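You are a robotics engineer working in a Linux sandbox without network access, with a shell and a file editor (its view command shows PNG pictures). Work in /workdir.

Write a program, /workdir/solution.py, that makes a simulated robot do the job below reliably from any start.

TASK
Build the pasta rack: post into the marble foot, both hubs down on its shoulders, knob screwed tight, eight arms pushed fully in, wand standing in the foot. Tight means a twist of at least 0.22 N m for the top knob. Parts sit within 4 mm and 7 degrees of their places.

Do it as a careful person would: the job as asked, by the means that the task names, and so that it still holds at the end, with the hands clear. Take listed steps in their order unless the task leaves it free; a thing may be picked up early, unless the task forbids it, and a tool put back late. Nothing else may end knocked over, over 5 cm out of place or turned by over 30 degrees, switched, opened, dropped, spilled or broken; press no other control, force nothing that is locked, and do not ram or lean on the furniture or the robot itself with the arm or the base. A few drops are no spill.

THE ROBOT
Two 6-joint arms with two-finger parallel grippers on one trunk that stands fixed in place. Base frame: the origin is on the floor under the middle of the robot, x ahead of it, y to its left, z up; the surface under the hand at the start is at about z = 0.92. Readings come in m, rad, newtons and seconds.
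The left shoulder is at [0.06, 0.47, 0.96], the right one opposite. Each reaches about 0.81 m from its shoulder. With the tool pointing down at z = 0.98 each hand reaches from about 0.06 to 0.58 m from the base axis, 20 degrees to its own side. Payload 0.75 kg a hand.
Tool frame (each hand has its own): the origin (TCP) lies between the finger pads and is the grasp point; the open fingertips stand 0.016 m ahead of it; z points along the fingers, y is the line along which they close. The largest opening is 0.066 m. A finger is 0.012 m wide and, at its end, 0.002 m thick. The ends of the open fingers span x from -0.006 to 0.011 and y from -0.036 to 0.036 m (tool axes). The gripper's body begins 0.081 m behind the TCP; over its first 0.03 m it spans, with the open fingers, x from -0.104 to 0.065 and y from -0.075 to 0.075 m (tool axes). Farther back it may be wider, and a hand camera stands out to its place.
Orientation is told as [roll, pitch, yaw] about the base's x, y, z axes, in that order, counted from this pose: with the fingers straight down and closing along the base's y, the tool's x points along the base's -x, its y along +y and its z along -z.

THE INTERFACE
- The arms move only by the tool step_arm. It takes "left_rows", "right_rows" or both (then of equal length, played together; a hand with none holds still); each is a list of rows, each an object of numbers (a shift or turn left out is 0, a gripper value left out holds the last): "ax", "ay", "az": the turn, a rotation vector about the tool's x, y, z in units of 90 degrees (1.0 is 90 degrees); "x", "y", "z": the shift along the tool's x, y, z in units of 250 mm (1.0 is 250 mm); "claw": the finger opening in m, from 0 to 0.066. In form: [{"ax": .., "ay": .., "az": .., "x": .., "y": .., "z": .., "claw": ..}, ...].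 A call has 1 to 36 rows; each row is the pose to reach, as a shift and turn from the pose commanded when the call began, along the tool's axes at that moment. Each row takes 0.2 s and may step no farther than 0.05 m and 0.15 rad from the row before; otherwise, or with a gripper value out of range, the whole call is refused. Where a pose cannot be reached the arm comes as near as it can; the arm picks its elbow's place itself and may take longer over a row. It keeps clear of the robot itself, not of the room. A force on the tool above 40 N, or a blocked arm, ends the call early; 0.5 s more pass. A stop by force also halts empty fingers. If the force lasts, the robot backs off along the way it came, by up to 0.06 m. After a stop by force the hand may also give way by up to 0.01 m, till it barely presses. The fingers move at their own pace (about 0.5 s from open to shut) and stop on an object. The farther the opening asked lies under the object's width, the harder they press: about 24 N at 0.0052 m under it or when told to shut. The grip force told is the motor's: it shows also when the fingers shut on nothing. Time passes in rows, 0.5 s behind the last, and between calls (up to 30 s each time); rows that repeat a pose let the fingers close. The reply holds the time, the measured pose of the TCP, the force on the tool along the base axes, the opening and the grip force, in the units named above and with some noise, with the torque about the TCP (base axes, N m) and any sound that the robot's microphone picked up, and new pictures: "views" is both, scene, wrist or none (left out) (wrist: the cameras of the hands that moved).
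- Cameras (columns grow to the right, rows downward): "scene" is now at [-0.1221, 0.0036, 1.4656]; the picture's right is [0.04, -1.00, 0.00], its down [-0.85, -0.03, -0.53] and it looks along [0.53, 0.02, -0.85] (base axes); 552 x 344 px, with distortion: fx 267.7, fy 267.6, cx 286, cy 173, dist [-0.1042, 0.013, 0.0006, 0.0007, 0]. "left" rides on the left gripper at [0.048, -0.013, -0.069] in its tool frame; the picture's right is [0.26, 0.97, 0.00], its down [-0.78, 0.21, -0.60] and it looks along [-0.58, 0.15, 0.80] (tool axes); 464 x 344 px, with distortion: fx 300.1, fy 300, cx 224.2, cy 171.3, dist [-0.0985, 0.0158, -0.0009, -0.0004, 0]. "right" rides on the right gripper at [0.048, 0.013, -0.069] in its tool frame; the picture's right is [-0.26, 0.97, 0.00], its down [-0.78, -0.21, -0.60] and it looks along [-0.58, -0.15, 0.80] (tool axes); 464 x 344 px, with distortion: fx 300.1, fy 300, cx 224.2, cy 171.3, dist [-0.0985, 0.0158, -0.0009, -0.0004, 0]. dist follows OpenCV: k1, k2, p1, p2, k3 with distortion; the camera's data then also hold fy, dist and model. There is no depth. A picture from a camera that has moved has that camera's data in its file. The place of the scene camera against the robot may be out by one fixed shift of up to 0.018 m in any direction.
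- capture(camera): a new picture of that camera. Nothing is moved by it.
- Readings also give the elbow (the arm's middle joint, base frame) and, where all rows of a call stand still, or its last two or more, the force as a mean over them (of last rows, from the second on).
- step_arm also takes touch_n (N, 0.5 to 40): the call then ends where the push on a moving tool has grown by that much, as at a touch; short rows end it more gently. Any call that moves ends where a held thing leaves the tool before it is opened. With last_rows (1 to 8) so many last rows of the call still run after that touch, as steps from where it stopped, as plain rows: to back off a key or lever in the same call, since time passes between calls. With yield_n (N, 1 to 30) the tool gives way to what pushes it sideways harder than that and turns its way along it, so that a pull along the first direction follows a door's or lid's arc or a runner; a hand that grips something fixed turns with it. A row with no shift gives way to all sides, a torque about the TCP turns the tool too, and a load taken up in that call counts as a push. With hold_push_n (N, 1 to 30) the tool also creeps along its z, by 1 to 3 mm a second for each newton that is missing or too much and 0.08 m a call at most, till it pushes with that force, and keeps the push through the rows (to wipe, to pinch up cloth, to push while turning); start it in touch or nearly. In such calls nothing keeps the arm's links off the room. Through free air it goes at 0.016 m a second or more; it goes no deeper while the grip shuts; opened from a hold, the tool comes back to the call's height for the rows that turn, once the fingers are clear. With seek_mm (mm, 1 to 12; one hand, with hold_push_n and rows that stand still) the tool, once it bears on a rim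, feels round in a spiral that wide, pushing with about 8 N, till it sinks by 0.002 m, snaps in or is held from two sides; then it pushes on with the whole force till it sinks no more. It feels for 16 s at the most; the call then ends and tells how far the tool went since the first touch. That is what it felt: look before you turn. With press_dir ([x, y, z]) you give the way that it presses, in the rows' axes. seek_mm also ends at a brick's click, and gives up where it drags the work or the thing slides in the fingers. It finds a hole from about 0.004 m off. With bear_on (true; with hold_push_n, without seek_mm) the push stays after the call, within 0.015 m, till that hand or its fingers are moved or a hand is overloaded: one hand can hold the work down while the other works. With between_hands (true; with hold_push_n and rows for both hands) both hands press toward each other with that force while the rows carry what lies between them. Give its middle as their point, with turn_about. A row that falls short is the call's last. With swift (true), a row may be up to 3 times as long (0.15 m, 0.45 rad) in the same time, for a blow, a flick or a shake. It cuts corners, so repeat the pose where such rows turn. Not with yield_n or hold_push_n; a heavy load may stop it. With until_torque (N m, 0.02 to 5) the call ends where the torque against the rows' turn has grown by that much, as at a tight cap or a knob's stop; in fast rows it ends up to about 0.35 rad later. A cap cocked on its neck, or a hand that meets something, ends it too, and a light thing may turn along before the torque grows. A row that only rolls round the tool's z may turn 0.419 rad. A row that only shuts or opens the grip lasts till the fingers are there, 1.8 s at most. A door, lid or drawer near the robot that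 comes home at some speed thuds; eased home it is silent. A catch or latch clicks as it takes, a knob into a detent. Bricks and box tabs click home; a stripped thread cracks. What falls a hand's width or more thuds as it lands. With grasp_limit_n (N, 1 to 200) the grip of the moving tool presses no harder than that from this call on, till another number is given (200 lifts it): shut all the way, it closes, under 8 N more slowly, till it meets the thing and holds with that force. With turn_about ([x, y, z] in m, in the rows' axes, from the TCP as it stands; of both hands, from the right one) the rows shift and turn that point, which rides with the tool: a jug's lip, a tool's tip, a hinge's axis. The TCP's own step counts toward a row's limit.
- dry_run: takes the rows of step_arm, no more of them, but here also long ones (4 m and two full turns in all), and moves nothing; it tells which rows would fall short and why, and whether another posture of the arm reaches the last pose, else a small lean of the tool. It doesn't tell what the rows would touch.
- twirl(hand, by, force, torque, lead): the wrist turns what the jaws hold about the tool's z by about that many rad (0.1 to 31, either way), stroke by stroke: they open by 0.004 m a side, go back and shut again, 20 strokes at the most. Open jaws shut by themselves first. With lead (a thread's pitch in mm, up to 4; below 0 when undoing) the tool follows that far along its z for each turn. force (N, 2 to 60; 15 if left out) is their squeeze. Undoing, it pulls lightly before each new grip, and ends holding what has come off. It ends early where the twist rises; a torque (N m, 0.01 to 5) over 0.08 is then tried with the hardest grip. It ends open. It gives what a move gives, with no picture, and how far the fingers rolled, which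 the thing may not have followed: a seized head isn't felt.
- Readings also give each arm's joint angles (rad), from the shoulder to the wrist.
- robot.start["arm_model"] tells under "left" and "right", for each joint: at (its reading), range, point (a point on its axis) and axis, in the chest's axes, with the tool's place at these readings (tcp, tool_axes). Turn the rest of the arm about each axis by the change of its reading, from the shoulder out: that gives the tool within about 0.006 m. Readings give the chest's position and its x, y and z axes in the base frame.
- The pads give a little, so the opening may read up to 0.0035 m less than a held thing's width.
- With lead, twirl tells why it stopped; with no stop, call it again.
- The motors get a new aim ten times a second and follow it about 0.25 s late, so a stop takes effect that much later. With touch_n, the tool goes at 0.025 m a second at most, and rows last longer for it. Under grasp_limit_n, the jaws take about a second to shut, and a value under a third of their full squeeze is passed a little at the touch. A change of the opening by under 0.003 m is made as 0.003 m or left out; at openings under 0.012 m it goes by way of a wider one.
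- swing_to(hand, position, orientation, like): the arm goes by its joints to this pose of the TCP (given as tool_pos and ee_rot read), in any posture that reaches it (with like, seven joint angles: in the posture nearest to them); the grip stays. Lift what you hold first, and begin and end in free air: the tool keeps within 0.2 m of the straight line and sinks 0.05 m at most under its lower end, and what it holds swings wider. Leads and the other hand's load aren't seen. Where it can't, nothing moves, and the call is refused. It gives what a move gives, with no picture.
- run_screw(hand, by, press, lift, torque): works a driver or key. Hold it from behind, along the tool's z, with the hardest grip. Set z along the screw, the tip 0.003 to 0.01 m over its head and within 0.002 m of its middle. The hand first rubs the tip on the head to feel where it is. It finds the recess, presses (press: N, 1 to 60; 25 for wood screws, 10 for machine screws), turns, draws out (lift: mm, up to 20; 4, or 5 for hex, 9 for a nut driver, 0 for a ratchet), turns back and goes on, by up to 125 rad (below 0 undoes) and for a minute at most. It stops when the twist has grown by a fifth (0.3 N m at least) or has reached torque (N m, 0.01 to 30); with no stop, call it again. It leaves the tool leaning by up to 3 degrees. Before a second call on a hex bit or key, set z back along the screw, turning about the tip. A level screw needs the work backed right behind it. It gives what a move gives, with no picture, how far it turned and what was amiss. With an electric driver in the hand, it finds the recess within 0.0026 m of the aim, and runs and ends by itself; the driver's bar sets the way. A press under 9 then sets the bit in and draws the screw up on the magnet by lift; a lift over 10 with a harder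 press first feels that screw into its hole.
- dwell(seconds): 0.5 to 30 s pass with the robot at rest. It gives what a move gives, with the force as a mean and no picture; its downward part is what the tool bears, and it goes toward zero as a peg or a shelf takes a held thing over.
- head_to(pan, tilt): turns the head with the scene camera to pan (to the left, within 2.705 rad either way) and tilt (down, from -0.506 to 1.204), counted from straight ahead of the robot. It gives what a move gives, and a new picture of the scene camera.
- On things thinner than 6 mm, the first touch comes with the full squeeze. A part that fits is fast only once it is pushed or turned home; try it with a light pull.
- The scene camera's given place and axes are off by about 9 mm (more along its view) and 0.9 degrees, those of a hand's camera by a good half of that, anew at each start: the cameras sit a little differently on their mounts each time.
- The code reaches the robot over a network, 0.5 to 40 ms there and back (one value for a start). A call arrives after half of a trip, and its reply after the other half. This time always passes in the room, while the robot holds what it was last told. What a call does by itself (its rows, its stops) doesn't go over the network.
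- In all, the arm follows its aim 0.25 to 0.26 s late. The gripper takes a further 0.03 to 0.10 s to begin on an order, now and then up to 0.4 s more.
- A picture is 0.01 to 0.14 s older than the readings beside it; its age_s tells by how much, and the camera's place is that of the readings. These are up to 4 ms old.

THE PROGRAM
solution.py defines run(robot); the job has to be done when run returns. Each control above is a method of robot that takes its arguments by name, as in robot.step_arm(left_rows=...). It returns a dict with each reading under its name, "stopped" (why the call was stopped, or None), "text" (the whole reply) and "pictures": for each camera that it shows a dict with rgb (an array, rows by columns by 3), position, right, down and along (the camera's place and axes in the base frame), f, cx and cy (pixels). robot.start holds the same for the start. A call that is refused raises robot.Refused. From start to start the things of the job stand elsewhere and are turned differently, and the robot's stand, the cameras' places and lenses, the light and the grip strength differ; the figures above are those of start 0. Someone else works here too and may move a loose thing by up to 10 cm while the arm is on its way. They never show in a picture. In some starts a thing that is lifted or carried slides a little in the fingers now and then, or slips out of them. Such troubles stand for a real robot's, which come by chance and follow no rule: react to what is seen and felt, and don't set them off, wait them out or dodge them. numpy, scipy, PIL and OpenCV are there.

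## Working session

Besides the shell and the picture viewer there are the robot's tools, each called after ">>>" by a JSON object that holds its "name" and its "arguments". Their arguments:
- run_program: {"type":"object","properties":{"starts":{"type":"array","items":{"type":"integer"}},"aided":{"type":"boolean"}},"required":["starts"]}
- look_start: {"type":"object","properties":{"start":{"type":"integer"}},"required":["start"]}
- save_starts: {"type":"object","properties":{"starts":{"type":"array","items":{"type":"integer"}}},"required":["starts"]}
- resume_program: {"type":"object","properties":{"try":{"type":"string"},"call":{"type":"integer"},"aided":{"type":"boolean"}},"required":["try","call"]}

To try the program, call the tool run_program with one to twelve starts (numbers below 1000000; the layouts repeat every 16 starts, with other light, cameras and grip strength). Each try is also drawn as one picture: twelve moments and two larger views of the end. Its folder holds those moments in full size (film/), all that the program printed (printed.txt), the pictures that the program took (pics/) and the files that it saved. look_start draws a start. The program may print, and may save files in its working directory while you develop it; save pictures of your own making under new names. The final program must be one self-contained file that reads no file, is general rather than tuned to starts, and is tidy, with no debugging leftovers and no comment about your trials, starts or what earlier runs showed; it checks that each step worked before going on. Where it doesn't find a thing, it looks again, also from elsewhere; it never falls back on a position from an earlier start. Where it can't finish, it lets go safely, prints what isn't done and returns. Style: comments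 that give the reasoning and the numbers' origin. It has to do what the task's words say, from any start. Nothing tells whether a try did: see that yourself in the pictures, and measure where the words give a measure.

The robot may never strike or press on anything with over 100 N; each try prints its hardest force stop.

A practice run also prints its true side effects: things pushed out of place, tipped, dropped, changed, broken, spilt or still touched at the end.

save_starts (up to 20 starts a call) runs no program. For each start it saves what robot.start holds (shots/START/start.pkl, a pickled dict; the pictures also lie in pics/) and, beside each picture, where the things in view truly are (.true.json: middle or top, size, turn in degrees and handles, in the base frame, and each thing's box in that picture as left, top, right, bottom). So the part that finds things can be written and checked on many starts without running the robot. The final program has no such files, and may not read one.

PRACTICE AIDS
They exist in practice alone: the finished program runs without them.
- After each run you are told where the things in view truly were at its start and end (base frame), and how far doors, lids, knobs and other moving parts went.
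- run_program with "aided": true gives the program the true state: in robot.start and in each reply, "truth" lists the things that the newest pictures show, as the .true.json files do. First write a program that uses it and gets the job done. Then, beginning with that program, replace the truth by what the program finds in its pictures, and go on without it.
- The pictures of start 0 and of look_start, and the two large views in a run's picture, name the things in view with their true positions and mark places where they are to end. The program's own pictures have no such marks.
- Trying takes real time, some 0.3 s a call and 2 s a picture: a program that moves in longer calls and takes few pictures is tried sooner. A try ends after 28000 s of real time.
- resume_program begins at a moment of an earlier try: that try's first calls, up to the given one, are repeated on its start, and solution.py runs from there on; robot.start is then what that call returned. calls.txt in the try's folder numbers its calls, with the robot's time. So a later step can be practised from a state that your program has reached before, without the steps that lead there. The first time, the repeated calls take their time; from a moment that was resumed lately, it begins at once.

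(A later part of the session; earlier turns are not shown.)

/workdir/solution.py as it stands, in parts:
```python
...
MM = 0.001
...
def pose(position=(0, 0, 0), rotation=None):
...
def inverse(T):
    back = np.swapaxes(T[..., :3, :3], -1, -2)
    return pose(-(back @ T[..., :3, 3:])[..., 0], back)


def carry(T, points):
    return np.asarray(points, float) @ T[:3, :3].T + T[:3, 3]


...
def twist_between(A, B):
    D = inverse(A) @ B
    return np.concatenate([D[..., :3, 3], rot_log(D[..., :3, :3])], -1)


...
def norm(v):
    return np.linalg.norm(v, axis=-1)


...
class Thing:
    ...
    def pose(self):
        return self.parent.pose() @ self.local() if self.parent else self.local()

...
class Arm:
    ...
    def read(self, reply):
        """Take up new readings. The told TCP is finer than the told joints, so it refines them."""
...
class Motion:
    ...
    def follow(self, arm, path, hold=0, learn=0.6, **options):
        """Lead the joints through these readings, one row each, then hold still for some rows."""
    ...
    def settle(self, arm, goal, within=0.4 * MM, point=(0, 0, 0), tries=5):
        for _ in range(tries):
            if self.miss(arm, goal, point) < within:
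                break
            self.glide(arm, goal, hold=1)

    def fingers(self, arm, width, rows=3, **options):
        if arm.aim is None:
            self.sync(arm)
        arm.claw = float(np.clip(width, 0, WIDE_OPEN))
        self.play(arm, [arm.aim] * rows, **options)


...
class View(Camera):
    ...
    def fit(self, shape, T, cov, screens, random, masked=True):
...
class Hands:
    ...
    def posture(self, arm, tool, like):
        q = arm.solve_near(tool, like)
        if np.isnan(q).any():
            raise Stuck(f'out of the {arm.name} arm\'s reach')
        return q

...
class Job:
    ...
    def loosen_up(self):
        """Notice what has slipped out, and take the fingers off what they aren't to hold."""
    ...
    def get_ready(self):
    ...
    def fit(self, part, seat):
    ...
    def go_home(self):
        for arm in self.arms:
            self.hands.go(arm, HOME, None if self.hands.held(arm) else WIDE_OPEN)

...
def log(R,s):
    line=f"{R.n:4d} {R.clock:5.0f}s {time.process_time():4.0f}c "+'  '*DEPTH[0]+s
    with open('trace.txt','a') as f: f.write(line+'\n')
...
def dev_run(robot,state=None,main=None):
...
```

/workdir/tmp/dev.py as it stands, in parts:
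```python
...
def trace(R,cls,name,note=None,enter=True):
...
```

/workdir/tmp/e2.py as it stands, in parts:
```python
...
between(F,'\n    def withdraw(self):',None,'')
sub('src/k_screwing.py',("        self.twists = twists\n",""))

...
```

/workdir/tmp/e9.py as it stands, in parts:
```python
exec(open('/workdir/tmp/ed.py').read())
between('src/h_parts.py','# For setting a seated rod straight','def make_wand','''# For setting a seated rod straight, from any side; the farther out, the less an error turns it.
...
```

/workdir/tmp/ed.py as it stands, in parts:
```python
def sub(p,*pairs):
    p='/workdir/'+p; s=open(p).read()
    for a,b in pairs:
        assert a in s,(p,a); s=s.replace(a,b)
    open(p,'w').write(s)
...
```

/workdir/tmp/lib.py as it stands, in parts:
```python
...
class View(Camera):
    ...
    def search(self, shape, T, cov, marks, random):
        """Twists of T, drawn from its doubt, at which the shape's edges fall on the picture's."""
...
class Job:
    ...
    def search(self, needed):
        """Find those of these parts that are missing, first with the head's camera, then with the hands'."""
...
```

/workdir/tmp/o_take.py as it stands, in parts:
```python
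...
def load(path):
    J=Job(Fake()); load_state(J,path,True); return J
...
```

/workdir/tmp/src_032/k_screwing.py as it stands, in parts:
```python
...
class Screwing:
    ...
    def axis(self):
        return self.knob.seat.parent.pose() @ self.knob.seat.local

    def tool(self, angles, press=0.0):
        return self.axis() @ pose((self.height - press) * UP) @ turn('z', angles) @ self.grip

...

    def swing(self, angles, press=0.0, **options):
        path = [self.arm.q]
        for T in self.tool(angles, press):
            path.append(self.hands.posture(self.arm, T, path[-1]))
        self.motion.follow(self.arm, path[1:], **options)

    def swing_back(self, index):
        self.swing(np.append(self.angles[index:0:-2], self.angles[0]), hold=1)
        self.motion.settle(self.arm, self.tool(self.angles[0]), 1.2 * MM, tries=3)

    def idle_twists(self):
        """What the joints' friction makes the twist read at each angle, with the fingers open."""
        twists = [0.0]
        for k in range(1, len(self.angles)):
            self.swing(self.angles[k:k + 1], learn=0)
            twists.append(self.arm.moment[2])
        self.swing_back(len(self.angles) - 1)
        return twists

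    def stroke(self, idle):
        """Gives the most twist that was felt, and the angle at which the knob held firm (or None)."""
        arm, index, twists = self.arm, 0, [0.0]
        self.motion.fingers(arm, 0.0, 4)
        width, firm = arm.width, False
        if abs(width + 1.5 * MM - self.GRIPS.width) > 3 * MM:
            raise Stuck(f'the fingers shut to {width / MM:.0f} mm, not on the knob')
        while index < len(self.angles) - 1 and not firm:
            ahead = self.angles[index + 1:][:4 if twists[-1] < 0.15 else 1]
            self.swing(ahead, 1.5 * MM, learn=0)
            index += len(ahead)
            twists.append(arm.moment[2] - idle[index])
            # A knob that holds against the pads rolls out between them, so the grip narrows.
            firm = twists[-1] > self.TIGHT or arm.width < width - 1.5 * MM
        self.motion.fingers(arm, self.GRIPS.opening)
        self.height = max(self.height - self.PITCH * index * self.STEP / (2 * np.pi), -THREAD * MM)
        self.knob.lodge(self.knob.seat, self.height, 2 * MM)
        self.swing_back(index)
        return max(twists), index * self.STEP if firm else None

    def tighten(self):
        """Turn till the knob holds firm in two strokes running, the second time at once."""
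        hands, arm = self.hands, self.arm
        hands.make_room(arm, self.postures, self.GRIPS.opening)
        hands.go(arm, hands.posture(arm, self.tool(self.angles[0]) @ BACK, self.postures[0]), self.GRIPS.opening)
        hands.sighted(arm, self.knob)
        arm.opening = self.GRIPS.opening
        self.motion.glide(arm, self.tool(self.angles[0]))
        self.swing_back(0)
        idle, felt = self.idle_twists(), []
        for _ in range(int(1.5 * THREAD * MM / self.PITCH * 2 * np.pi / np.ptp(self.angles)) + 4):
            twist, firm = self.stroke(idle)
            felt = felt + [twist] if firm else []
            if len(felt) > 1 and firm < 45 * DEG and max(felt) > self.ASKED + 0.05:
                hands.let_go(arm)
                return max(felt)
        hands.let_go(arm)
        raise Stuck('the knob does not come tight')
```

```bash
cd /workdir && cat tmp/ed.py && cp -r src tmp/src_036
python3 - <<'E'
exec(open('tmp/ed.py').read())
sub('src/k_screwing.py',
('''    def swing(self, angles, press=0.0, **options):
        path = [self.arm.q]
        for T in self.tool(angles, press):
            path.append(self.hands.posture(self.arm, T, path[-1]))
        self.motion.follow(self.arm, path[1:], **options)

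    def swing_back(self, index):
        self.swing(np.append(self.angles[index:0:-2], self.angles[0]), hold=1)
        self.motion.settle(self.arm, self.tool(self.angles[0]), 1.2 * MM, tries=3)

    def idle_twists(self):
        """What the joints' friction makes the twist read at each angle, with the fingers open."""
        twists = [0.0]
        for k in range(1, len(self.angles)):
            self.swing(self.angles[k:k + 1], learn=0)
            twists.append(self.arm.moment[2])
        self.swing_back(len(self.angles) - 1)
        return twists

    def stroke(self, idle):
        """Gives the most twist that was felt, and the angle at which the knob held firm (or None)."""
''','''    def path(self, angles, press=0.0):
        path = [self.arm.q]
        for T in self.tool(angles, press):
            path.append(self.hands.posture(self.arm, T, path[-1]))
        return np.array(path[1:])

    def swing_back(self, index):
        self.motion.follow(self.arm, self.path(np.append(self.angles[index:0:-2], self.angles[0])), hold=1)
        self.motion.settle(self.arm, self.tool(self.angles[0]), 1.2 * MM, tries=3)

    def rehearse(self):
        """Swing with open fingers. Gives, for each angle, what the joints' friction makes the twist
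        read, and how far they trail their aims. The strokes go by those lags: till the thread has
        caught, a hand that strays upward by 7 mm lifts the knob off its stud."""
        twists, lags = np.zeros(len(self.angles)), np.zeros((len(self.angles), 6))
        for k in range(1, len(self.angles)):
            self.motion.follow(self.arm, self.path(self.angles[k:k + 1]), learn=0)
            twists[k], lags[k] = self.arm.moment[2], self.arm.q - self.arm.aim
        self.swing_back(len(self.angles) - 1)
        return twists, lags

    def stroke(self, idle, lags):
        """Gives the most twist that was felt, and the angle at which the knob held firm (or None)."""
'''),
('''            ahead = self.angles[index + 1:][:4 if twists[-1] < 0.15 else 1]
            self.swing(ahead, 1.5 * MM, learn=0)
            index += len(ahead)
''','''            ahead = np.arange(index + 1, len(self.angles))[:4 if twists[-1] < 0.15 else 1]
            self.motion.play(arm, self.path(self.angles[ahead], 1.5 * MM) - lags[ahead])
            index = int(ahead[-1])
'''),
('''        idle, felt = self.idle_twists(), []
''','''        idle, lags = self.rehearse()
        felt = []
'''),
('''self.stroke(idle)''','''self.stroke(idle, lags)'''))
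E
cat > tmp/k2.py <<'E'
def watch_strokes(R,J,old=False):
    """Logs the hand's error against the arc after each call of the rehearsal and the strokes."""
    M=J.hands.motion; op=M.play; cur={}
    def play(arm,aims,**k):
        op(arm,aims,**k); S=cur.get('S')
        if S and sys._getframe(1).f_code.co_name==cur['by'] and (cur['by']=='stroke' or sys._getframe(2).f_code.co_name=='rehearse'):
            i=int(np.argmin([norm(twist_between(arm.pose(),T)[3:]) for T in S.tool(S.angles)])); T=S.tool(S.angles[i])
            p=carry(inverse(T),carry(S.axis(),(0,0,0.027+S.height))); e=(carry(arm.pose(),p)-carry(T,p))/MM
            cur['e'].append((norm(e[:2]),e[2]))
    M.play=play
    for name,by in(('rehearse','follow'),('stroke','stroke')):
        def wrap(f,name=name,by=by):
            def g(s,*a):
                cur.update(S=s,by=by,e=[])
                try: return f(s,*a)
                finally:
                    e=np.array(cur['e']).reshape(-1,2); cur['S']=None
                    log(R,f'ERR {name} up {np.round(e[:,1],1).tolist()} side {np.round(e[:,0],1).tolist()}')
            return g
        setattr(Screwing,name,wrap(getattr(Screwing,name)))
E
cat tmp/k2.py > tmp/k3.py; cat >> tmp/k3.py <<'E'
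def main(R,J):
    watch_strokes(R,J); K=J.kit
    J.loosen_up(); J.get_ready(); J.fit(K.knob,K.seats[K.knob]); J.go_home()
def run(robot):
    dev_run(robot,'/workdir/runs/036_start98/state_0381.pkl',main)
E
python3 build.py k3 && python3 -c "import ast;ast.parse(open('solution.py').read())" && sed -n 50,104p src/k_screwing.py
```

```text
def sub(p,*pairs):
    p='/workdir/'+p; s=open(p).read()
    for a,b in pairs:
        assert a in s,(p,a); s=s.replace(a,b)
    open(p,'w').write(s)
def between(p,a,b,new):
    p='/workdir/'+p; s=open(p).read(); i=s.index(a); j=len(s) if b is None else s.index(b,i)
    open(p,'w').write(s[:i]+new+s[j:])
    def swing_back(self, index):
        self.motion.follow(self.arm, self.path(np.append(self.angles[index:0:-2], self.angles[0])), hold=1)
        self.motion.settle(self.arm, self.tool(self.angles[0]), 1.2 * MM, tries=3)

    def rehearse(self):
        """Swing with open fingers. Gives, for each angle, what the joints' friction makes the twist
        read, and how far they trail their aims. The strokes go by those lags: till the thread has
        caught, a hand that strays upward by 7 mm lifts the knob off its stud."""
        twists, lags = np.zeros(len(self.angles)), np.zeros((len(self.angles), 6))
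        for k in range(1, len(self.angles)):
            self.motion.follow(self.arm, self.path(self.angles[k:k + 1]), learn=0)
            twists[k], lags[k] = self.arm.moment[2], self.arm.q - self.arm.aim
        self.swing_back(len(self.angles) - 1)
        return twists, lags

    def stroke(self, idle, lags):
        """Gives the most twist that was felt, and the angle at which the knob held firm (or None)."""
        arm, index, twists = self.arm, 0, [0.0]
        self.motion.fingers(arm, 0.0, 4)
        width, firm = arm.width, False
        if abs(width + 1.5 * MM - self.GRIPS.width) > 3 * MM:
            raise Stuck(f'the fingers shut to {width / MM:.0f} mm, not on the knob')
        while index < len(self.angles) - 1 and not firm:
            ahead = np.arange(index + 1, len(self.angles))[:4 if twists[-1] < 0.15 else 1]
            self.motion.play(arm, self.path(self.angles[ahead], 1.5 * MM) - lags[ahead])
            index = int(ahead[-1])
            twists.append(arm.moment[2] - idle[index])
            # A knob that holds against the pads rolls out between them, so the grip narrows.
            firm = twists[-1] > self.TIGHT or arm.width < width - 1.5 * MM
        self.motion.fingers(arm, self.GRIPS.opening)
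        self.height = max(self.height - self.PITCH * index * self.STEP / (2 * np.pi), -THREAD * MM)
        self.knob.lodge(self.knob.seat, self.height, 2 * MM)
        self.swing_back(index)
        return max(twists), index * self.STEP if firm else None

    def tighten(self):
        """Turn till the knob holds firm in two strokes running, the second time at once."""
        hands, arm = self.hands, self.arm
        hands.make_room(arm, self.postures, self.GRIPS.opening)
        hands.go(arm, hands.posture(arm, self.tool(self.angles[0]) @ BACK, self.postures[0]), self.GRIPS.opening)
        hands.sighted(arm, self.knob)
        arm.opening = self.GRIPS.opening
        self.motion.glide(arm, self.tool(self.angles[0]))
        self.swing_back(0)
        idle, lags = self.rehearse()
        felt = []
        for _ in range(int(1.5 * THREAD * MM / self.PITCH * 2 * np.pi / np.ptp(self.angles)) + 4):
            twist, firm = self.stroke(idle, lags)
            felt = felt + [twist] if firm else []
            if len(felt) > 1 and firm < 45 * DEG and max(felt) > self.ASKED + 0.05:
                hands.let_go(arm)
                return max(felt)
        hands.let_go(arm)
        raise Stuck('the knob does not come tight')
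```

>>> {"name": "resume_program", "arguments": {"try": "036_start98", "call": 381, "aided": true}}

```text
start 98: the program ran to its end; ended at 977 s after 170 calls; force stops 0; side effects: pr knob is still touched; picture: runs/038_start98/film.png
truly, at the start (base frame, m): marble foot middle [0.43, -0.031, 0.937], turned -97.0 degrees; rack post middle [0.34, 0.305, 0.933], turned 91.0 degrees; pale hub middle [0.534, 0.288, 0.935], turned 118.0 degrees; dark hub middle [0.453, 0.123, 0.935], turned -26.0 degrees; rack arm middle [0.44, -0.158, 0.941], turned 5.0 degrees; rack arm middle [0.443, -0.191, 0.941], turned 5.0 degrees; rack arm middle [0.445, -0.224, 0.941], turned 5.0 degrees; rack arm middle [0.448, -0.257, 0.941], turned 5.0 degrees; rack arm middle [0.451, -0.29, 0.941], turned 5.0 degrees; rack arm middle [0.453, -0.323, 0.941], turned 5.0 degrees; rack arm middle [0.456, -0.356, 0.941], turned 5.0 degrees; rack arm middle [0.459, -0.388, 0.941], turned 5.0 degrees; red wand middle [0.454, -0.422, 0.941], turned -85.0 degrees; top knob middle [0.4, 0.45, 0.939], turned -165.0 degrees; notched rest middle [0.451, -0.291, 0.93], turned -85.0 degrees; water jug middle [0.67, -0.32, 1.0], turned -90.0 degrees
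truly, at the end (base frame, m): marble foot middle [0.43, -0.031, 0.937], turned -97.0 degrees; rack post middle [0.43, -0.031, 1.091], turned 83.0 degrees; pale hub middle [0.43, -0.032, 1.162], turned -97.0 degrees; dark hub middle [0.43, -0.032, 1.227], turned -142.0 degrees; rack arm middle [0.44, -0.158, 0.941], turned 5.0 degrees; rack arm middle [0.443, -0.191, 0.941], turned 5.0 degrees; rack arm middle [0.445, -0.224, 0.941], turned 5.0 degrees; rack arm middle [0.448, -0.257, 0.941], turned 5.0 degrees; rack arm middle [0.456, -0.356, 0.941], turned 5.0 degrees; rack arm middle [0.459, -0.388, 0.941], turned 5.0 degrees; red wand middle [0.454, -0.422, 0.941], turned -85.0 degrees; top knob middle [0.431, -0.032, 1.286], turned 62.0 degrees; notched rest middle [0.451, -0.291, 0.93], turned -85.0 degrees; orange half middle [0.65, -0.11, 0.951], turned -168.0 degrees; pasta dough middle [0.65, 0.05, 0.952], turned -90.0 degrees; walnut middle [0.63, 0.12, 0.951], turned -168.0 degrees
CRASH Stuck('the knob does not go in')
calls 551 pictures 20 sim 977s cpu 33s wall 1240s
```

```bash
cd /workdir && cut -c1-200 runs/038_start98/trace.txt | head -130
```

```text
 383   715s    1c fit knob @post:6
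 383   715s    2c     take knob <left w32 g6 s2.8>
 388   727s    3c       look left [knob] 9 -> [knob] 
 388   727s    3c            fingers:0.86/66/0 knob:0.70/65/2 knob*3:0.69/65/0 knob*9:0.69/65/0 | knob off [-2 -3  0]
 396   736s    3c       close_in knob <left w32 g6 s2.8> -> <left w32 g6 s2.8> 
 397   737s    3c       grasp knob <left w32 g6 s2.8> -> None w29.7 f24
 398   739s    3c     put_down knob [..]
 404   771s   15c     take knob <left w32 g12 s2.9>
 408   776s   16c       look left [knob] 9 -> [knob] 
 408   776s   16c            fingers:0.90/66/3 knob:0.71/45/1 knob*3:0.72/45/1 knob*9:0.72/45/0 | knob off [-5 -4  0]
 416   785s   16c       close_in knob <left w32 g12 s2.9> -> <left w32 g12 s2.9> 
 417   787s   16c       grasp knob <left w32 g12 s2.9> -> None w29.7 f24
 418   788s   16c   fetch knob @post:6 -> <left w30 g0 s2.6> 
 418   788s   16c   stage 
 422   802s   18c       look right [knob post] 3 -> [knob post] 
 422   802s   18c            fingers:0.93/66/0 knob:0.75/50/1 post:0.67/22/2 post*3:0.68/22/0 | knob off [-6 -5  1] | post off [-6 -5  1]
 425   812s   19c       look right [knob post] 3 -> [knob post] 
 425   812s   19c            fingers:0.93/66/0 knob:0.64/41/2 knob*3:0.73/38/2 K2(knob) post:0.68/19/1 post*3:0.69/18/0 | knob off [-6 -5  1] | post off [-6 -5  1]
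 428   822s   20c       look right [knob post] 3 -> [knob post] 
 428   822s   20c            fingers:0.96/66/0 knob:0.64/45/11 knob*3:0.73/47/1 K2(knob) post:0.86/16/1 | knob off [-6 -5  1] | post off [-6 -5  1]
 430   825s   21c       look right [knob post] 3 -> [knob post] 
 430   825s   21c            fingers:0.88/66/0 knob:0.73/47/1 knob*3:0.74/47/0 post:0.88/16/1 | knob off [-6 -5  2] | post off [-6 -5  1]
 432   830s   21c       look right [knob post] 3 -> [knob post] 
 432   830s   21c            fingers:0.91/66/0 knob:0.77/36/1 post:0.86/25/2 | knob off [-6 -5  1] | post off [-6 -5  1]
 432   830s   21c     watch right knob post [ 0.42 -0.04  1.27] 0.9m -> [knob post] 0.88
 432   830s   21c   stage -> None err [-1.1  3.9 22.9 -1.  -0.2  0.6] F[-1.  1. -1.]
 432   830s   21c   enter 7.0m
 436   834s   21c     creep 12.0m 10.0m -> True err [-0.6  1.9 13.4  0.1  0.1 -0. ] F[ 11. -14.  11.]
 444   842s   22c     line_up 11.0m -> None err [-3.1  1.2 19.6  0.8 -0.4 -0.1] F[ 2. -4. -2.]
 446   844s   22c       look right [knob post] 3 -> [knob post] 
 446   844s   22c            fingers:0.91/66/0 knob:0.66/38/2 knob*3:0.71/39/1 K1(knob) post:0.77/17/1 | knob off [-5 -6  1] | post off [-7 -5  1]
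 448   849s   23c       look right [knob post] 3 -> [knob post] 
 448   849s   23c            fingers:0.97/66/0 knob:0.74/43/1 knob*3:0.74/44/0 post:0.77/18/1 | knob off [-6 -6  1] | post off [-7 -5  1]
 448   849s   24c     watch right knob post [ 0.42 -0.04  1.27] 0.7m -> [knob post] 0.91
 456   857s   24c     line_up 10.0m -> None err [ 1.5  1.5  7.8 -0.2  0.2 -0.3] F[-8. 12. -9.]
 462   863s   24c     creep 0 2.5m -> False err [-0.7 -1.5  7.6  0.4 -0.6 -0.2] F[  8. -10.  18.]
 466   867s   24c     line_up 15.6m -> None err [ 0.4  0.2 16.9  0.2 -0.1 -0.2] F[-7. 11. -9.]
 469   870s   24c     creep 12.0m 10.0m -> True err [-0.7  0.1 11.2 -0.3  0.2  0.3] F[ 10. -12.   9.]
 471   872s   25c       look right [knob post] 3 -> [knob post] 
 471   872s   25c            fingers:0.96/66/0 knob:0.65/18/1 knob*3:0.70/16/0 post:0.78/20/0 | knob off [-5 -6  2] | post off [-6 -5  1]
 473   880s   26c       look right [knob post] 3 -> [knob post] 
 473   880s   26c            fingers:0.90/66/0 knob:0.76/45/4 post:0.67/14/1 post*3:0.65/14/0 | knob off [-5 -5  1] | post off [-6 -5  1]
 473   880s   27c     watch right knob post [ 0.42 -0.04  1.26] 0.7m -> [knob post] 0.84
 481   888s   27c     line_up 10.0m -> None err [-0.9  0.8 10.7  0.  -0.1  0.4] F[  9. -13.   8.]
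 491   898s   27c     creep 0 2.5m -> False err [-0.6 -0.8  7.3  0.6 -0.6 -0.2] F[ 1. -4. 12.]
 498   904s   27c     line_up 15.3m -> None err [ 0.5  0.2 13.9 -0.3  0.1 -0. ] F[ 4. -4. -2.]
 501   907s   27c     creep 12.0m 10.0m -> True err [-0.   0.5 11.5 -0.1  0.  -0.1] F[ 10. -15.  11.]
 503   913s   28c       look right [knob post] 3 -> [knob post] 
 503   913s   28c            fingers:0.95/66/0 knob:0.69/29/3 knob*3:0.73/28/1 post:0.57/16/1 post*3:0.68/17/1 | knob off [-5 -5  2] | post off [-6 -5  1]
 505   920s   29c       look right [knob post] 3 -> [knob post] 
 505   920s   29c            fingers:0.93/66/0 knob:0.51/41/5 knob*3:0.66/37/1 K1(knob) post:0.72/16/1 post*3:0.74/16/0 | knob off [-6 -5  1] | post off [-6 -5  1]
 505   920s   29c     watch right knob post [ 0.42 -0.04  1.26] 0.7m -> [knob post] 0.97
 513   928s   29c     line_up 10.0m -> None err [-0.7  0.6  7.7 -0.1  0.   0.1] F[ 11. -13.  11.]
 516   932s   29c     creep 0 2.5m -> False err [-0.  -0.7  7.7  0.7 -0.6  0.1] F[ 5. -8. 16.]
 522   937s   30c     line_up 15.7m -> None err [-0.1 -0.5 17.1  0.  -0.  -0. ] F[ 7. -9.  8.]
 525   940s   30c     creep 12.0m 10.0m -> True err [ 0.6  0.9  7.7 -0.3  0.2 -0.3] F[  7. -13.   8.]
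 527   947s   30c       look right [knob post] 3 -> [knob post] 
 527   947s   30c            fingers:0.96/66/0 knob:0.53/21/2 knob*3:0.64/26/1 post:0.81/19/1 | knob off [-7 -6  3] | post off [-6 -5  1]
 529   953s   31c       look right [knob post] 3 -> [knob post] 
 529   953s   31c            fingers:0.92/66/0 knob:0.60/27/0 knob*3:0.67/27/0 post:0.68/17/1 post*3:0.75/17/1 | knob off [-6 -5  2] | post off [-6 -5  1]
 531   958s   32c       look right [knob post] 3 -> [knob post] 
 531   958s   32c            fingers:0.93/66/0 knob:0.70/38/2 knob*3:0.71/38/1 post:0.79/22/1 | knob off [-6 -5  2] | post off [-6 -5  1]
 531   958s   33c     watch right knob post [ 0.42 -0.04  1.26] 0.7m -> [knob post] 0.91
 534   962s   33c     line_up 10.0m -> None err [ 0.5 -0.1  9.4 -0.1 -0.1  0.3] F[ -8.  12. -10.]
 541   968s   33c     creep 0 2.5m -> False err [-1.2 -0.8  8.2  0.2 -0.2  0.1] F[ 0.  1. -2.]
 549   976s   33c     line_up 16.2m -> None err [ 0.5  1.5 15.   0.1  0.1  0.2] F[ 10. -15.  10.]
 549   976s   33c   enter !! the knob does not go in
 550   976s   33c     look right [post knob] -> [post knob] 
 550   976s   33c          fingers:0.87/66/0 post:0.81/23/1 knob:0.77/46/1 | post off [-7 -5  1] | knob off [-6 -5  1]
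 550   976s   33c   height_in_picture  -> 14.8m err [ 0.5  1.5 15.   0.1  0.1  0.2] F[ 10. -15.  10.]
 551   977s   33c fit !! the knob does not go in
 551   977s   33c CRASH Traceback (most recent call last):
  File "solution.py", line 2690, in dev_run
    if main: main(R,J)
             ~~~~^^^^^
  File "solution.py", line 2720, in main
    J.loosen_up(); J.get_ready(); J.fit(K.knob,K.seats[K.knob]); J.go_home()
                                  ~~~~~^^^^^^^^^^^^^^^^^^^^^^^^
  File "solution.py", line 2604, in g
    try: r=f(*a,**k)
           ~^^^^^^^^
  File "solution.py", line 2616, in fit
    save_state(s,f'{R.n:04d}'); return of(s,part,seat)
                                       ~~^^^^^^^^^^^^^
  File "solution.py", line 2370, in fit
    fitting.insert(seat.gates)
    ~~~~~~~~~~~~~~^^^^^^^^^^^^
  File "solution.py", line 1988, in insert
    self.enter(gate)
    ~~~~~~~~~~^^^^^^
  File "solution.py", line 2604, in g
    try: r=f(*a,**k)
           ~^^^^^^^^
  File "solution.py", line 2038, in enter
    raise Stuck(f'the {self.part.name} does not go in')
<run_path>.Stuck: the knob does not go in

 551   977s   33c PRINT CRASH Stuck('the knob does not go in')
 551   977s   33c PRINT calls 551 pictures 20 sim 977s cpu 33s wall 1240s
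```

```bash
cd /workdir && cat runs/0{26,30,31,32,36}_*/printed.txt | grep Setback | sed 's/rod [0-9]/rod/; s/[0-9]\+ mm/N mm/' | cut -c1-70 | sort | uniq -c | sort -rn | head -30; echo; for r in runs/0{26,31,36}_*; do python3 - $r <<'E'
import sys,re
L=open(sys.argv[1]+'/trace.txt').read().split('\n'); on=False; out=[]
for l in L:
    if re.search(r'c fit ',l): on=' fit knob' in l or (on and '!!' in l)
    if on and ' creep 0 2.5m' in l: out.append('T' if 'True' in l else 'F')
    if on and 'fetch knob' in l: out.append(re.search('<(\w)',l).group(1))
print(sys.argv[1][5:],''.join(out),end=' | ')
E
done; echo; sed -n 1,194p src/c_belief.py
```

```text
     27 Setback: the rod seems to lie where neither hand can take it.
     21 Setback: not found: knob.
     13 Setback: injected drop.
     12 Setback: the rod has come out a little.
     11 Setback: the post does not hang right in the fingers.
     11 Setback: neither hand can take the knob.
      9 Setback: the right arm was stopped: out of reach.
      9 Setback: the knob is not where it was.
      9 Setback: not found: wand.
      6 Setback: the rod is not where it was.
      5 Setback: the left arm was stopped: out of reach.
      5 Setback: the foot is not where it was.
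      4 Setback: the rod has turned in the fingers.
      4 Setback: no free way for the left arm.
      3 Setback: the post has moved.
      3 Setback: the pale hub is not where it was.
      3 Setback: the left arm was stopped: stopped in row 6 (left hand): the h
      3 Setback: the knob seems to lie where neither hand can take it.
      3 Setback: the knob has turned in the fingers.
      3 Setback: no free way for the right arm.
      2 Setback: the rod stands proud of its seat.
      2 Setback: neither hand can get at the rod.
      1 Setback: the wand is not where it was.
      1 Setback: the wand has turned in the fingers.
      1 Setback: the wand has moved.
      1 Setback: the rod has slipped out of the fingers.
      1 Setback: the rod does not show in its seat.
      1 Setback: the right arm was stopped: stopped in row 4 (right hand): the
      1 Setback: the post is not where it was.
      1 Setback: the post has slipped out of the fingers.

026_start54 lT | 026_start58 lT | 026_start64 lT | 026_start65 lT | 026_start66 lT | 026_start67 lT | 026_start68 lT | 026_start69 lT | 026_start70 lT | 026_start71 lT | 026_start72 lT | 026_start73 lT | 031_start86 lT | 031_start87 lT | 031_start88 lT | 031_start89 llT | 031_start90 lT | 031_start91 lT | 031_start92 rT | 031_start93 lT | 031_start94 lT | 031_start95 lT | 031_start96 lT | 031_start97 lT | 036_start100 l | 036_start102 lFT | 036_start104 lT | 036_start106 lT | 036_start107 lT | 036_start81 lT | 036_start83 lT | 036_start89 lT | 036_start94 lT | 036_start95 l | 036_start98 lT | 036_start99 lT | 
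# ---------------------------------------------------------------------------------------------
# What the robot believes. The arms are several degrees off their readings, so their errors, the
# cameras' mounts and the places of all parts are estimated together, in one Kalman filter.
# ---------------------------------------------------------------------------------------------

class Belief:
    def __init__(self):
        self.mean, self.cov = np.zeros(0), np.zeros((0, 0))

    def enrol(self, sigmas):
        slot = slice(len(self.mean), len(self.mean) + len(sigmas))
        self.mean = np.pad(self.mean, (0, len(sigmas)))
        self.cov = np.pad(self.cov, (0, len(sigmas)))
        self.fade(slot, 0.0, np.diag(np.square(sigmas)))
        return slot

    def fade(self, slot, keep, doubt):
        """Keep this share of what is known of a slot, and add new doubt."""
        self.mean[slot] *= keep
        self.cov[slot] *= keep
        self.cov[:, slot] *= keep
        self.cov[slot, slot] += doubt


class Thing:
    """A part. Its pose is held in its parent's frame: a hand, another part or (None) the room."""

    def __init__(self, belief, name, shape):
        self.belief, self.name, self.shape = belief, name, shape
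        self.slot = belief.enrol(np.zeros(6))
        self.parent = self.anchor = self.play = self.seat = None
        self.sought = True      # not seen where it was last; it still counts as in the way there
        self.askew = False      # has fallen, and may lie on top of other things

    @property
    def known(self):
        return self.anchor is not None and getattr(self.parent, 'known', True)

    @property
    def missing(self):
        return self.sought or not self.known

    def put(self, parent, local, doubt, play=np.zeros(6), frame=np.eye(4)):
        """Doubt: how well this pose is known. Play: how a small knock moves it. Both are standard
        deviations in a frame that is given in the thing's own."""
        self.parent, self.anchor, self.seat, self.sought, self.askew = parent, local, None, False, False
        doubt, self.play = (adjoint(frame) @ np.diag(s ** 2) @ adjoint(frame).T for s in (doubt, play))
        self.belief.fade(self.slot, 0.0, doubt)

    def loosen(self, knocks):
        self.belief.fade(self.slot, 1.0, knocks ** 2 * self.play)

    def joined(self):
        """It and what it is seated in, down to the foot: a knock at it may move any of these."""
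        return [self] + (self.parent.joined() if self.seat else [])

    def shake(self):
        """The doubt that one knock adds to its pose, in its own axes."""
        carries = [(adjoint(inverse(self.pose()) @ member.pose()), member.play) for member in self.joined()]
        return sum(A @ play @ A.T for A, play in carries)

    def local(self):
        return twisted(self.anchor, self.belief.mean[self.slot])

    def pose(self):
        return self.parent.pose() @ self.local() if self.parent else self.local()

    def jacobian(self):
        """How its pose follows the belief, as twists in the base frame."""
        J = self.parent.jacobian() if self.parent else np.zeros((6, len(self.belief.mean)))
        J[:, self.slot] += adjoint(self.pose())
        return J


# The chain of either arm, from robot.start["arm_model"]; the right is the left's mirror image.
# The readings have a seventh joint, the third, that never moves.
SIDES = {'left': -1, 'right': 1}
MOVING = [0, 1, 3, 4, 5, 6]
ELBOW, FORE, HAND = np.array([0.059549, 0, 0.3]), 0.3, 0.1997
ELBOW_KINK = np.arctan2(ELBOW[0], ELBOW[2])
# The joints' ranges less 0.05 rad for their lag; the elbow also stays 0.13 rad short of straight.
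LOWEST = np.array([-3.0, -1.76, ELBOW_KINK + 0.13, -3.0, -1.78, -3.0])
HIGHEST = np.array([3.0, 1.17, 3.05, 3.0, 2.15, 3.0])
FINGERS_DOWN = np.diag([-1.0, 1.0, -1.0])
WIDE_OPEN = 0.066


def links(side, q):
    """The frames behind each of the six joints, from the shoulder; the last is the tool's."""
    q = np.moveaxis(np.asarray(q, float), -1, 0)
    waist = turn('z', side * q[0])
    upper = waist @ turn('y', q[1])
    fore = upper @ pose(ELBOW) @ turn('y', q[2])
    rolled = fore @ pose(FORE * UP) @ turn('z', side * q[3])
    bent = rolled @ turn('y', q[4])
    return waist, upper, fore, rolled, bent, bent @ turn('z', side * q[5]) @ pose(HAND * UP)


def postures(side, T):
    """The two sets of joint angles (elbow up, wrist either way) for a tool pose, or NaN."""
    wrist = T[..., :3, 3] - HAND * T[..., :3, 2]
    out, upper = norm(wrist[..., :2]), norm(ELBOW)
    fold = ((wrist ** 2).sum(-1) - upper ** 2 - FORE ** 2) / (2 * upper * FORE)
    fold = np.arccos(np.where(abs(fold) < 1, fold, np.nan))
    lean = np.arctan2(out, wrist[..., 2]) - np.arctan2(FORE * np.sin(fold), upper + FORE * np.cos(fold))
    M = inverse(turn('z', heading(wrist)) @ turn('y', lean + fold)) @ T
    return np.stack([np.stack([
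        side * heading(wrist), lean - ELBOW_KINK, fold + ELBOW_KINK,
        side * np.arctan2(way * M[..., 1, 2], way * M[..., 0, 2]),
        way * np.arccos(np.clip(M[..., 2, 2], -1, 1)),
        side * np.arctan2(way * M[..., 2, 1], -way * M[..., 2, 0])], -1) for way in (1, -1)], -2)


def joint_twists(side, frames):
    """What a turn of each joint does, as twists in the frames' outer frame."""
    axes = np.array([f[:3, k] * (side if k == 2 else 1) for f, k in zip(frames, (2, 1, 1, 2, 1, 2))])
    return np.c_[np.cross([f[:3, 3] for f in frames], axes), axes].T


class Arm:
    # What is left over after joint offsets and the shoulder's place: it changes with the posture.
    SLOP = spread(0.45, 0.1)
    # The cameras' nominal places on the grippers, as the readings give them.
    MOUNTS = {'left': pose((0.04813, -0.01279, -0.06997), rot_exp([-0.54348, -0.41855, 1.26322])),
              'right': pose((0.04801, 0.01254, -0.06979), rot_exp([-0.44817, -0.58284, 1.75862]))}

    def __init__(self, belief, name):
        self.belief, self.name, self.side = belief, name, SIDES[name]
        self.shoulder = pose((0.06, -0.47 * self.side, 0.96))
        self.offsets = belief.enrol(np.array([1.2, 1.0, 1.2, 3.0, 3.0, 3.5]) * DEG)
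        self.base = belief.enrol(spread(5, (0.45, 0.45, 0)))
        self.slop = belief.enrol(self.SLOP)
        self.mount = belief.enrol(spread((3.5, 4, 7), 0.45))
        self.fingers = Thing(belief, 'fingers', None)
        self.fingers.put(self, np.eye(4), spread(0.05, 0.02))
        self.q = self.aim = self.width = self.grip = self.force = self.moment = None
        self.claw = self.opening = self.held_width = WIDE_OPEN

    def read(self, reply):
        """Take up new readings. The told TCP is finer than the told joints, so it refines them."""
        told = {key[len(self.name) + 1:]: value for key, value in reply.items() if key.startswith(self.name + '_')}
        q = np.array(told['joint angles'])[MOVING]
        frames = [self.shoulder @ f for f in links(self.side, q)]
        tool = pose(told['tool_pos'], Rotation.from_euler('xyz', told['ee_rot']).as_matrix() @ FINGERS_DOWN)
        weight = 1 / spread(0.08, 0.04)
        J = adjoint(inverse(frames[-1])) @ joint_twists(self.side, frames) * weight[:, None]
        q += np.linalg.solve(J.T @ J + np.eye(6) / 0.0006 ** 2, J.T @ (weight * twist_between(frames[-1], tool)))
        if self.q is not None:
            keep = np.exp(-norm(q - self.q) / 1.5)
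            self.belief.fade(self.slop, keep, np.diag(self.SLOP ** 2) * (1 - keep ** 2))
        self.q, self.width, self.grip = q, told['gripper_width'], told['finger_force']
        self.force, self.moment = np.array(told.get('mean force', told['wrist_force'])), np.array(told['moment'])
        self.fingers.shape = fingers_shape(self.width)

    def true_base(self):
        return twisted(self.shoulder, self.belief.mean[self.base])

    def frames(self, q):
        base = self.true_base()
        return [base @ f for f in links(self.side, q + self.belief.mean[self.offsets])]

    def pose(self, q=None):
        """Where the tool truly is at these readings."""
        return twisted(self.frames(self.q if q is None else q)[-1], self.belief.mean[self.slop])

    def jacobian(self, q=None):
        frames = self.frames(self.q if q is None else q)
        J = np.zeros((6, len(self.belief.mean)))
        J[:, self.offsets] = joint_twists(self.side, frames)
        J[:, self.base] = adjoint(self.shoulder)
        J[:, self.slop] = adjoint(frames[-1])
        return J

    def lens(self):
        return twisted(self.MOUNTS[self.name], self.belief.mean[self.mount])

    def solve(self, T):
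        """The two readings at which the tool truly is at T; NaN for one that is out of range."""
        slop = twisted(np.eye(4), self.belief.mean[self.slop])
        q = wrap(postures(self.side, inverse(self.true_base()) @ T @ inverse(slop)) - self.belief.mean[self.offsets])
        return np.where(((q > LOWEST) & (q < HIGHEST)).all(-1, keepdims=True), q, np.nan)

    def solve_near(self, T, q):
        """The reading for T in the posture of q, or NaN."""
        both = self.solve(T)
        gaps = np.nan_to_num(abs(both - q[..., None, :]).max(-1), nan=9.0)
        best = np.take_along_axis(both, gaps.argmin(-1)[..., None, None], -2)[..., 0, :]
        return np.where(gaps.min(-1)[..., None] < 1.4, best, np.nan)

    def ease(self, q):
        """How far (rad) a posture is from joint stops and from a straight wrist or elbow."""
        true = q + self.belief.mean[self.offsets]
        return np.nan_to_num(np.min([(q - LOWEST).min(-1), (HIGHEST - q).min(-1), true[..., 2] - LOWEST[2],
                                     abs(true[..., 4]) - 0.15, abs(q[..., 4]) - 0.15], 0), nan=-1.0)<stdin>:6: SyntaxWarning: invalid escape sequence '\w'
<stdin>:6: SyntaxWarning: invalid escape sequence '\w'
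<stdin>:6: SyntaxWarning: invalid escape sequence '\w'
<stdin>:6: SyntaxWarning: invalid escape sequence '\w'
<stdin>:6: SyntaxWarning: invalid escape sequence '\w'
<stdin>:6: SyntaxWarning: invalid escape sequence '\w'
<stdin>:6: SyntaxWarning: invalid escape sequence '\w'
<stdin>:6: SyntaxWarning: invalid escape sequence '\w'
<stdin>:6: SyntaxWarning: invalid escape sequence '\w'
<stdin>:6: SyntaxWarning: invalid escape sequence '\w'
<stdin>:6: SyntaxWarning: invalid escape sequence '\w'
<stdin>:6: SyntaxWarning: invalid escape sequence '\w'
<stdin>:6: SyntaxWarning: invalid escape sequence '\w'
<stdin>:6: SyntaxWarning: invalid escape sequence '\w'
<stdin>:6: SyntaxWarning: invalid escape sequence '\w'
<stdin>:6: SyntaxWarning: invalid escape sequence '\w'
<stdin>:6: SyntaxWarning: invalid escape sequence '\w'
<stdin>:6: SyntaxWarning: invalid escape sequence '\w'
<stdin>:6: SyntaxWarning: invalid escape sequence '\w'
<stdin>:6: SyntaxWarning: invalid escape sequence '\w'
<stdin>:6: SyntaxWarning: invalid escape sequence '\w'
<stdin>:6: SyntaxWarning: invalid escape sequence '\w'
<stdin>:6: SyntaxWarning: invalid escape sequence '\w'
<stdin>:6: SyntaxWarning: invalid escape sequence '\w'
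<stdin>:6: SyntaxWarning: invalid escape sequence '\w'
<stdin>:6: SyntaxWarning: invalid escape sequence '\w'
<stdin>:6: SyntaxWarning: invalid escape sequence '\w'
<stdin>:6: SyntaxWarning: invalid escape sequence '\w'
<stdin>:6: SyntaxWarning: invalid escape sequence '\w'
<stdin>:6: SyntaxWarning: invalid escape sequence '\w'
<stdin>:6: SyntaxWarning: invalid escape sequence '\w'
<stdin>:6: SyntaxWarning: invalid escape sequence '\w'
<stdin>:6: SyntaxWarning: invalid escape sequence '\w'
<stdin>:6: SyntaxWarning: invalid escape sequence '\w'
<stdin>:6: SyntaxWarning: invalid escape sequence '\w'
<stdin>:6: SyntaxWarning: invalid escape sequence '\w'
```

```bash
cd /workdir && python3 - <<'E' 2>&1 | grep -v Warn
import pickle,glob,numpy as np
np.set_printoptions(suppress=True,linewidth=200,precision=1)
for f in sorted(glob.glob('runs/036_start98/state_*.pkl'))[:10]:
    s=pickle.load(open(f,'rb')); print(f[-8:-4],'L',s['edges'][0][0]*1e3,s['edges'][0][1]*1e3,' R',s['edges'][1][0]*1e3,s['edges'][1][1]*1e3)
print()
# per run: mean half-band change (up-down)/2 and centre over the states
for r in sorted(glob.glob('runs/03[16]_*')):
    E=np.array([pickle.load(open(f,'rb'))['edges'] for f in sorted(glob.glob(r+'/state_*.pkl'))[1:]])*1e3
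    print(r[5:],'L half',((E[:,0,1]-E[:,0,0])/2).mean(0)[:3],'mid',((E[:,0,1]+E[:,0,0])/2).mean(0)[:3],' R half',((E[:,1,1]-E[:,1,0])/2).mean(0)[:3],'mid',((E[:,1,1]+E[:,1,0])/2).mean(0)[:3],'clip',(abs(E)>24).mean().round(3))
E
```

```text
0033 L [ 0.1 -2.  -0.2 -1.9  2.5 -1.1] [-1.2  4.5  5.  -2.2  1.2 -1.5]  R [ 1.3  4.1  4.1  1.7  0.8 -0.9] [-2.3  0.3  1.3  1.9  0.4  1.5]
0060 L [ 2.2 -4.9 -0.8  2.5 -4.5  1.3] [ 3.2  1.  10.7  3.2 -2.8  2.2]  R [-0.7  4.1  1.   2.2  0.8 -1. ] [-2.4  0.6  1.2  1.9  1.2  0.5]
0119 L [-0.6 -5.2  4.9 -3.8  1.1 -6.9] [ 2.5 13.8  7.5 -2.6  2.6 -4.4]  R [ 1.7  1.9  2.2 -1.3  0.6 -3.8] [ 1.2  0.3  3.8  3.1  1.7 -1. ]
0154 L [-0.7  0.1  1.4  2.2  4.7 -2. ] [ 3.2  8.5 -3.9  3.3  0.7  0.7]  R [ -7.7  -0.6   7.9   3.   -8.8 -11. ] [-12.1  -3.2   7.8   9.2  -4.9 -11.2]
0174 L [-0.2  3.  -1.9  1.1  4.2  0.4] [ 3.  10.  -9.   3.3  1.8  3.6]  R [-7.6 -0.4  8.   2.8 -9.6 -7.9] [-12.1  -3.2   8.9   7.5  -4.9 -11.1]
0193 L [-0.4 -0.9 -0.   0.1  1.8 -1.5] [ 1.   8.9 -3.1  3.5 -1.4  2.1]  R [-7.6 -0.5  7.2  4.9 -9.6 -7.8] [-11.1  -5.5   8.9   7.5  -5.1  -9.3]
0297 L [-1.4 -4.4 -0.3 -5.2  0.9 -0.8] [-0.8 10.   4.5 -2.6  2.1  2.4]  R [-0.8 -2.5  8.5 -1.5 -0.2  6.2] [ 1.7  6.7  7.9  3.  -0.4  6.2]
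0381 L [-3.5 -5.2  3.2 -1.4 -1.  -6.8] [-1.7  9.5  8.1 -1.4  0.1 -6.4]  R [ 1.7 -9.1  7.5 -0.6  0.3  7.8] [ 3.5  2.3  7.  -1.9 -0.8  7. ]
0496 L [ -0.6 -11.8   2.5   1.   -1.7   1.7] [-1.9  6.  19.4 -7.9  0.5 -5.4]  R [ -4.1 -12.4  17.2   0.1   1.5 -12.7] [ -1.3 -11.   13.8   1.2  -2.4 -11.9]
0535 L [  0.8  -1.7 -10.   -6.   -1.9   4.9] [ -0.   10.4  -0.4 -10.2  -2.3   1. ]  R [  0.6 -12.4  12.3  -2.   -0.1  -0.7] [ 0.6 -4.9 14.9 -2.2 -4.3  8.5]

031_start86 L half [0.3 3.2 1.6] mid [0.9 1.9 3.4]  R half [0.4 3.2 0.7] mid [-0.3  2.6  2. ] clip 0.002
031_start87 L half [1.  5.  1.7] mid [-1.2  3.6  3.2]  R half [0.5 4.1 1.4] mid [0.1 4.5 3.9] clip 0.0
031_start88 L half [0.2 5.5 1.4] mid [-1.6  5.  -1.2]  R half [ 0.2  4.4 -0.7] mid [0.6 3.5 2.8] clip 0.0
031_start89 L half [0.8 4.2 1. ] mid [0.1 3.1 1.4]  R half [0.4 6.  0.5] mid [-4.  11.7  3.4] clip 0.006
031_start90 L half [-0.   3.4  0.2] mid [-0.4  3.3 -1.6]  R half [ 0.2  5.3 -0.4] mid [-1.7  7.4  0.1] clip 0.0
031_start91 L half [ 0.9  2.4 -2. ] mid [ 0.1  5.9 -4.5]  R half [0.8 6.1 2.1] mid [-0.3  4.5  5.2] clip 0.0
031_start92 L half [0.2 5.6 0.8] mid [-0.4  5.6 -0.1]  R half [-0.   4.   1.7] mid [ 0.4  5.6 -0.8] clip 0.0
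031_start93 L half [0.5 2.7 1.6] mid [1.3 2.9 1.9]  R half [0.6 3.8 2.2] mid [0.4 2.  4.3] clip 0.0
031_start94 L half [0.9 6.2 0. ] mid [-0.5  4.2  3.1]  R half [0.9 2.6 1.2] mid [-1.8  2.2  1.5] clip 0.003
031_start95 L half [1.2 5.4 0.6] mid [ 0.2  5.5 -2. ]  R half [ 1.   3.4 -0.2] mid [ 1.   5.3 -1.6] clip 0.003
031_start96 L half [0.7 4.2 0.6] mid [ 0.   4.4 -0.8]  R half [0.4 5.1 1.9] mid [1.9 4.1 2.1] clip 0.0
031_start97 L half [0.8 4.4 1.4] mid [-0.2  4.9 -0.7]  R half [0.3 4.6 1.7] mid [-1.4  6.3 -1.3] clip 0.0
036_start100 L half [1.1 3.1 1.1] mid [ 1.4  4.2 -0.5]  R half [-0.3  2.3  2.5] mid [-1.4  2.8  2. ] clip 0.0
036_start102 L half [0.3 1.9 0.8] mid [1.9 1.3 7.6]  R half [0.4 3.2 0.5] mid [0.5 5.3 0.6] clip 0.0
036_start104 L half [-0.3  4.5 -0.5] mid [-0.5  2.8  1.2]  R half [0.4 3.6 0.1] mid [1.3 3.3 0.9] clip 0.0
036_start106 L half [-0.4  2.   1.2] mid [0.7 2.  1.5]  R half [ 1.3  3.4 -1.4] mid [ 1.2  7.2 -2.1] clip 0.0
036_start107 L half [ 0.3 -0.4 -1. ] mid [ 0.9  3.6 -0.5]  R half [0.9 3.6 1.4] mid [-0.6  5.3 -2.3] clip 0.0
036_start81 L half [0.5 3.9 1.3] mid [-1.5  1.3  5.5]  R half [0.4 3.1 1.9] mid [-0.4  3.6  0.5] clip 0.0
036_start83 L half [-0.1  3.2  0.7] mid [1.4 2.2 2.8]  R half [1.5 2.8 1.5] mid [0.9 4.2 4.1] clip 0.013
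036_start89 L half [0.6 3.1 0.8] mid [0.9 4.  1.9]  R half [0.4 5.3 1.1] mid [-0.6  4.2  1.9] clip 0.0
036_start94 L half [1.  6.6 0.4] mid [-1.   4.2 -1. ]  R half [0.6 2.3 0.4] mid [ 0.8  5.4 -4.5] clip 0.0
036_start95 L half [ 1.3  4.3 -1. ] mid [ 0.6  4.9 -2.2]  R half [ 0.6  1.6 -0.2] mid [0.3 4.4 0.1] clip 0.0
036_start98 L half [0.1 5.2 2.1] mid [-0.3  1.9  2.8]  R half [-0.6  1.5  0.7] mid [-2.3 -2.1  6.9] clip 0.0
036_start99 L half [-0.2  3.   1.4] mid [-1.5  2.9  1.4]  R half [0.9 2.5 1.2] mid [1.4 4.1 2.8] clip 0.0
```

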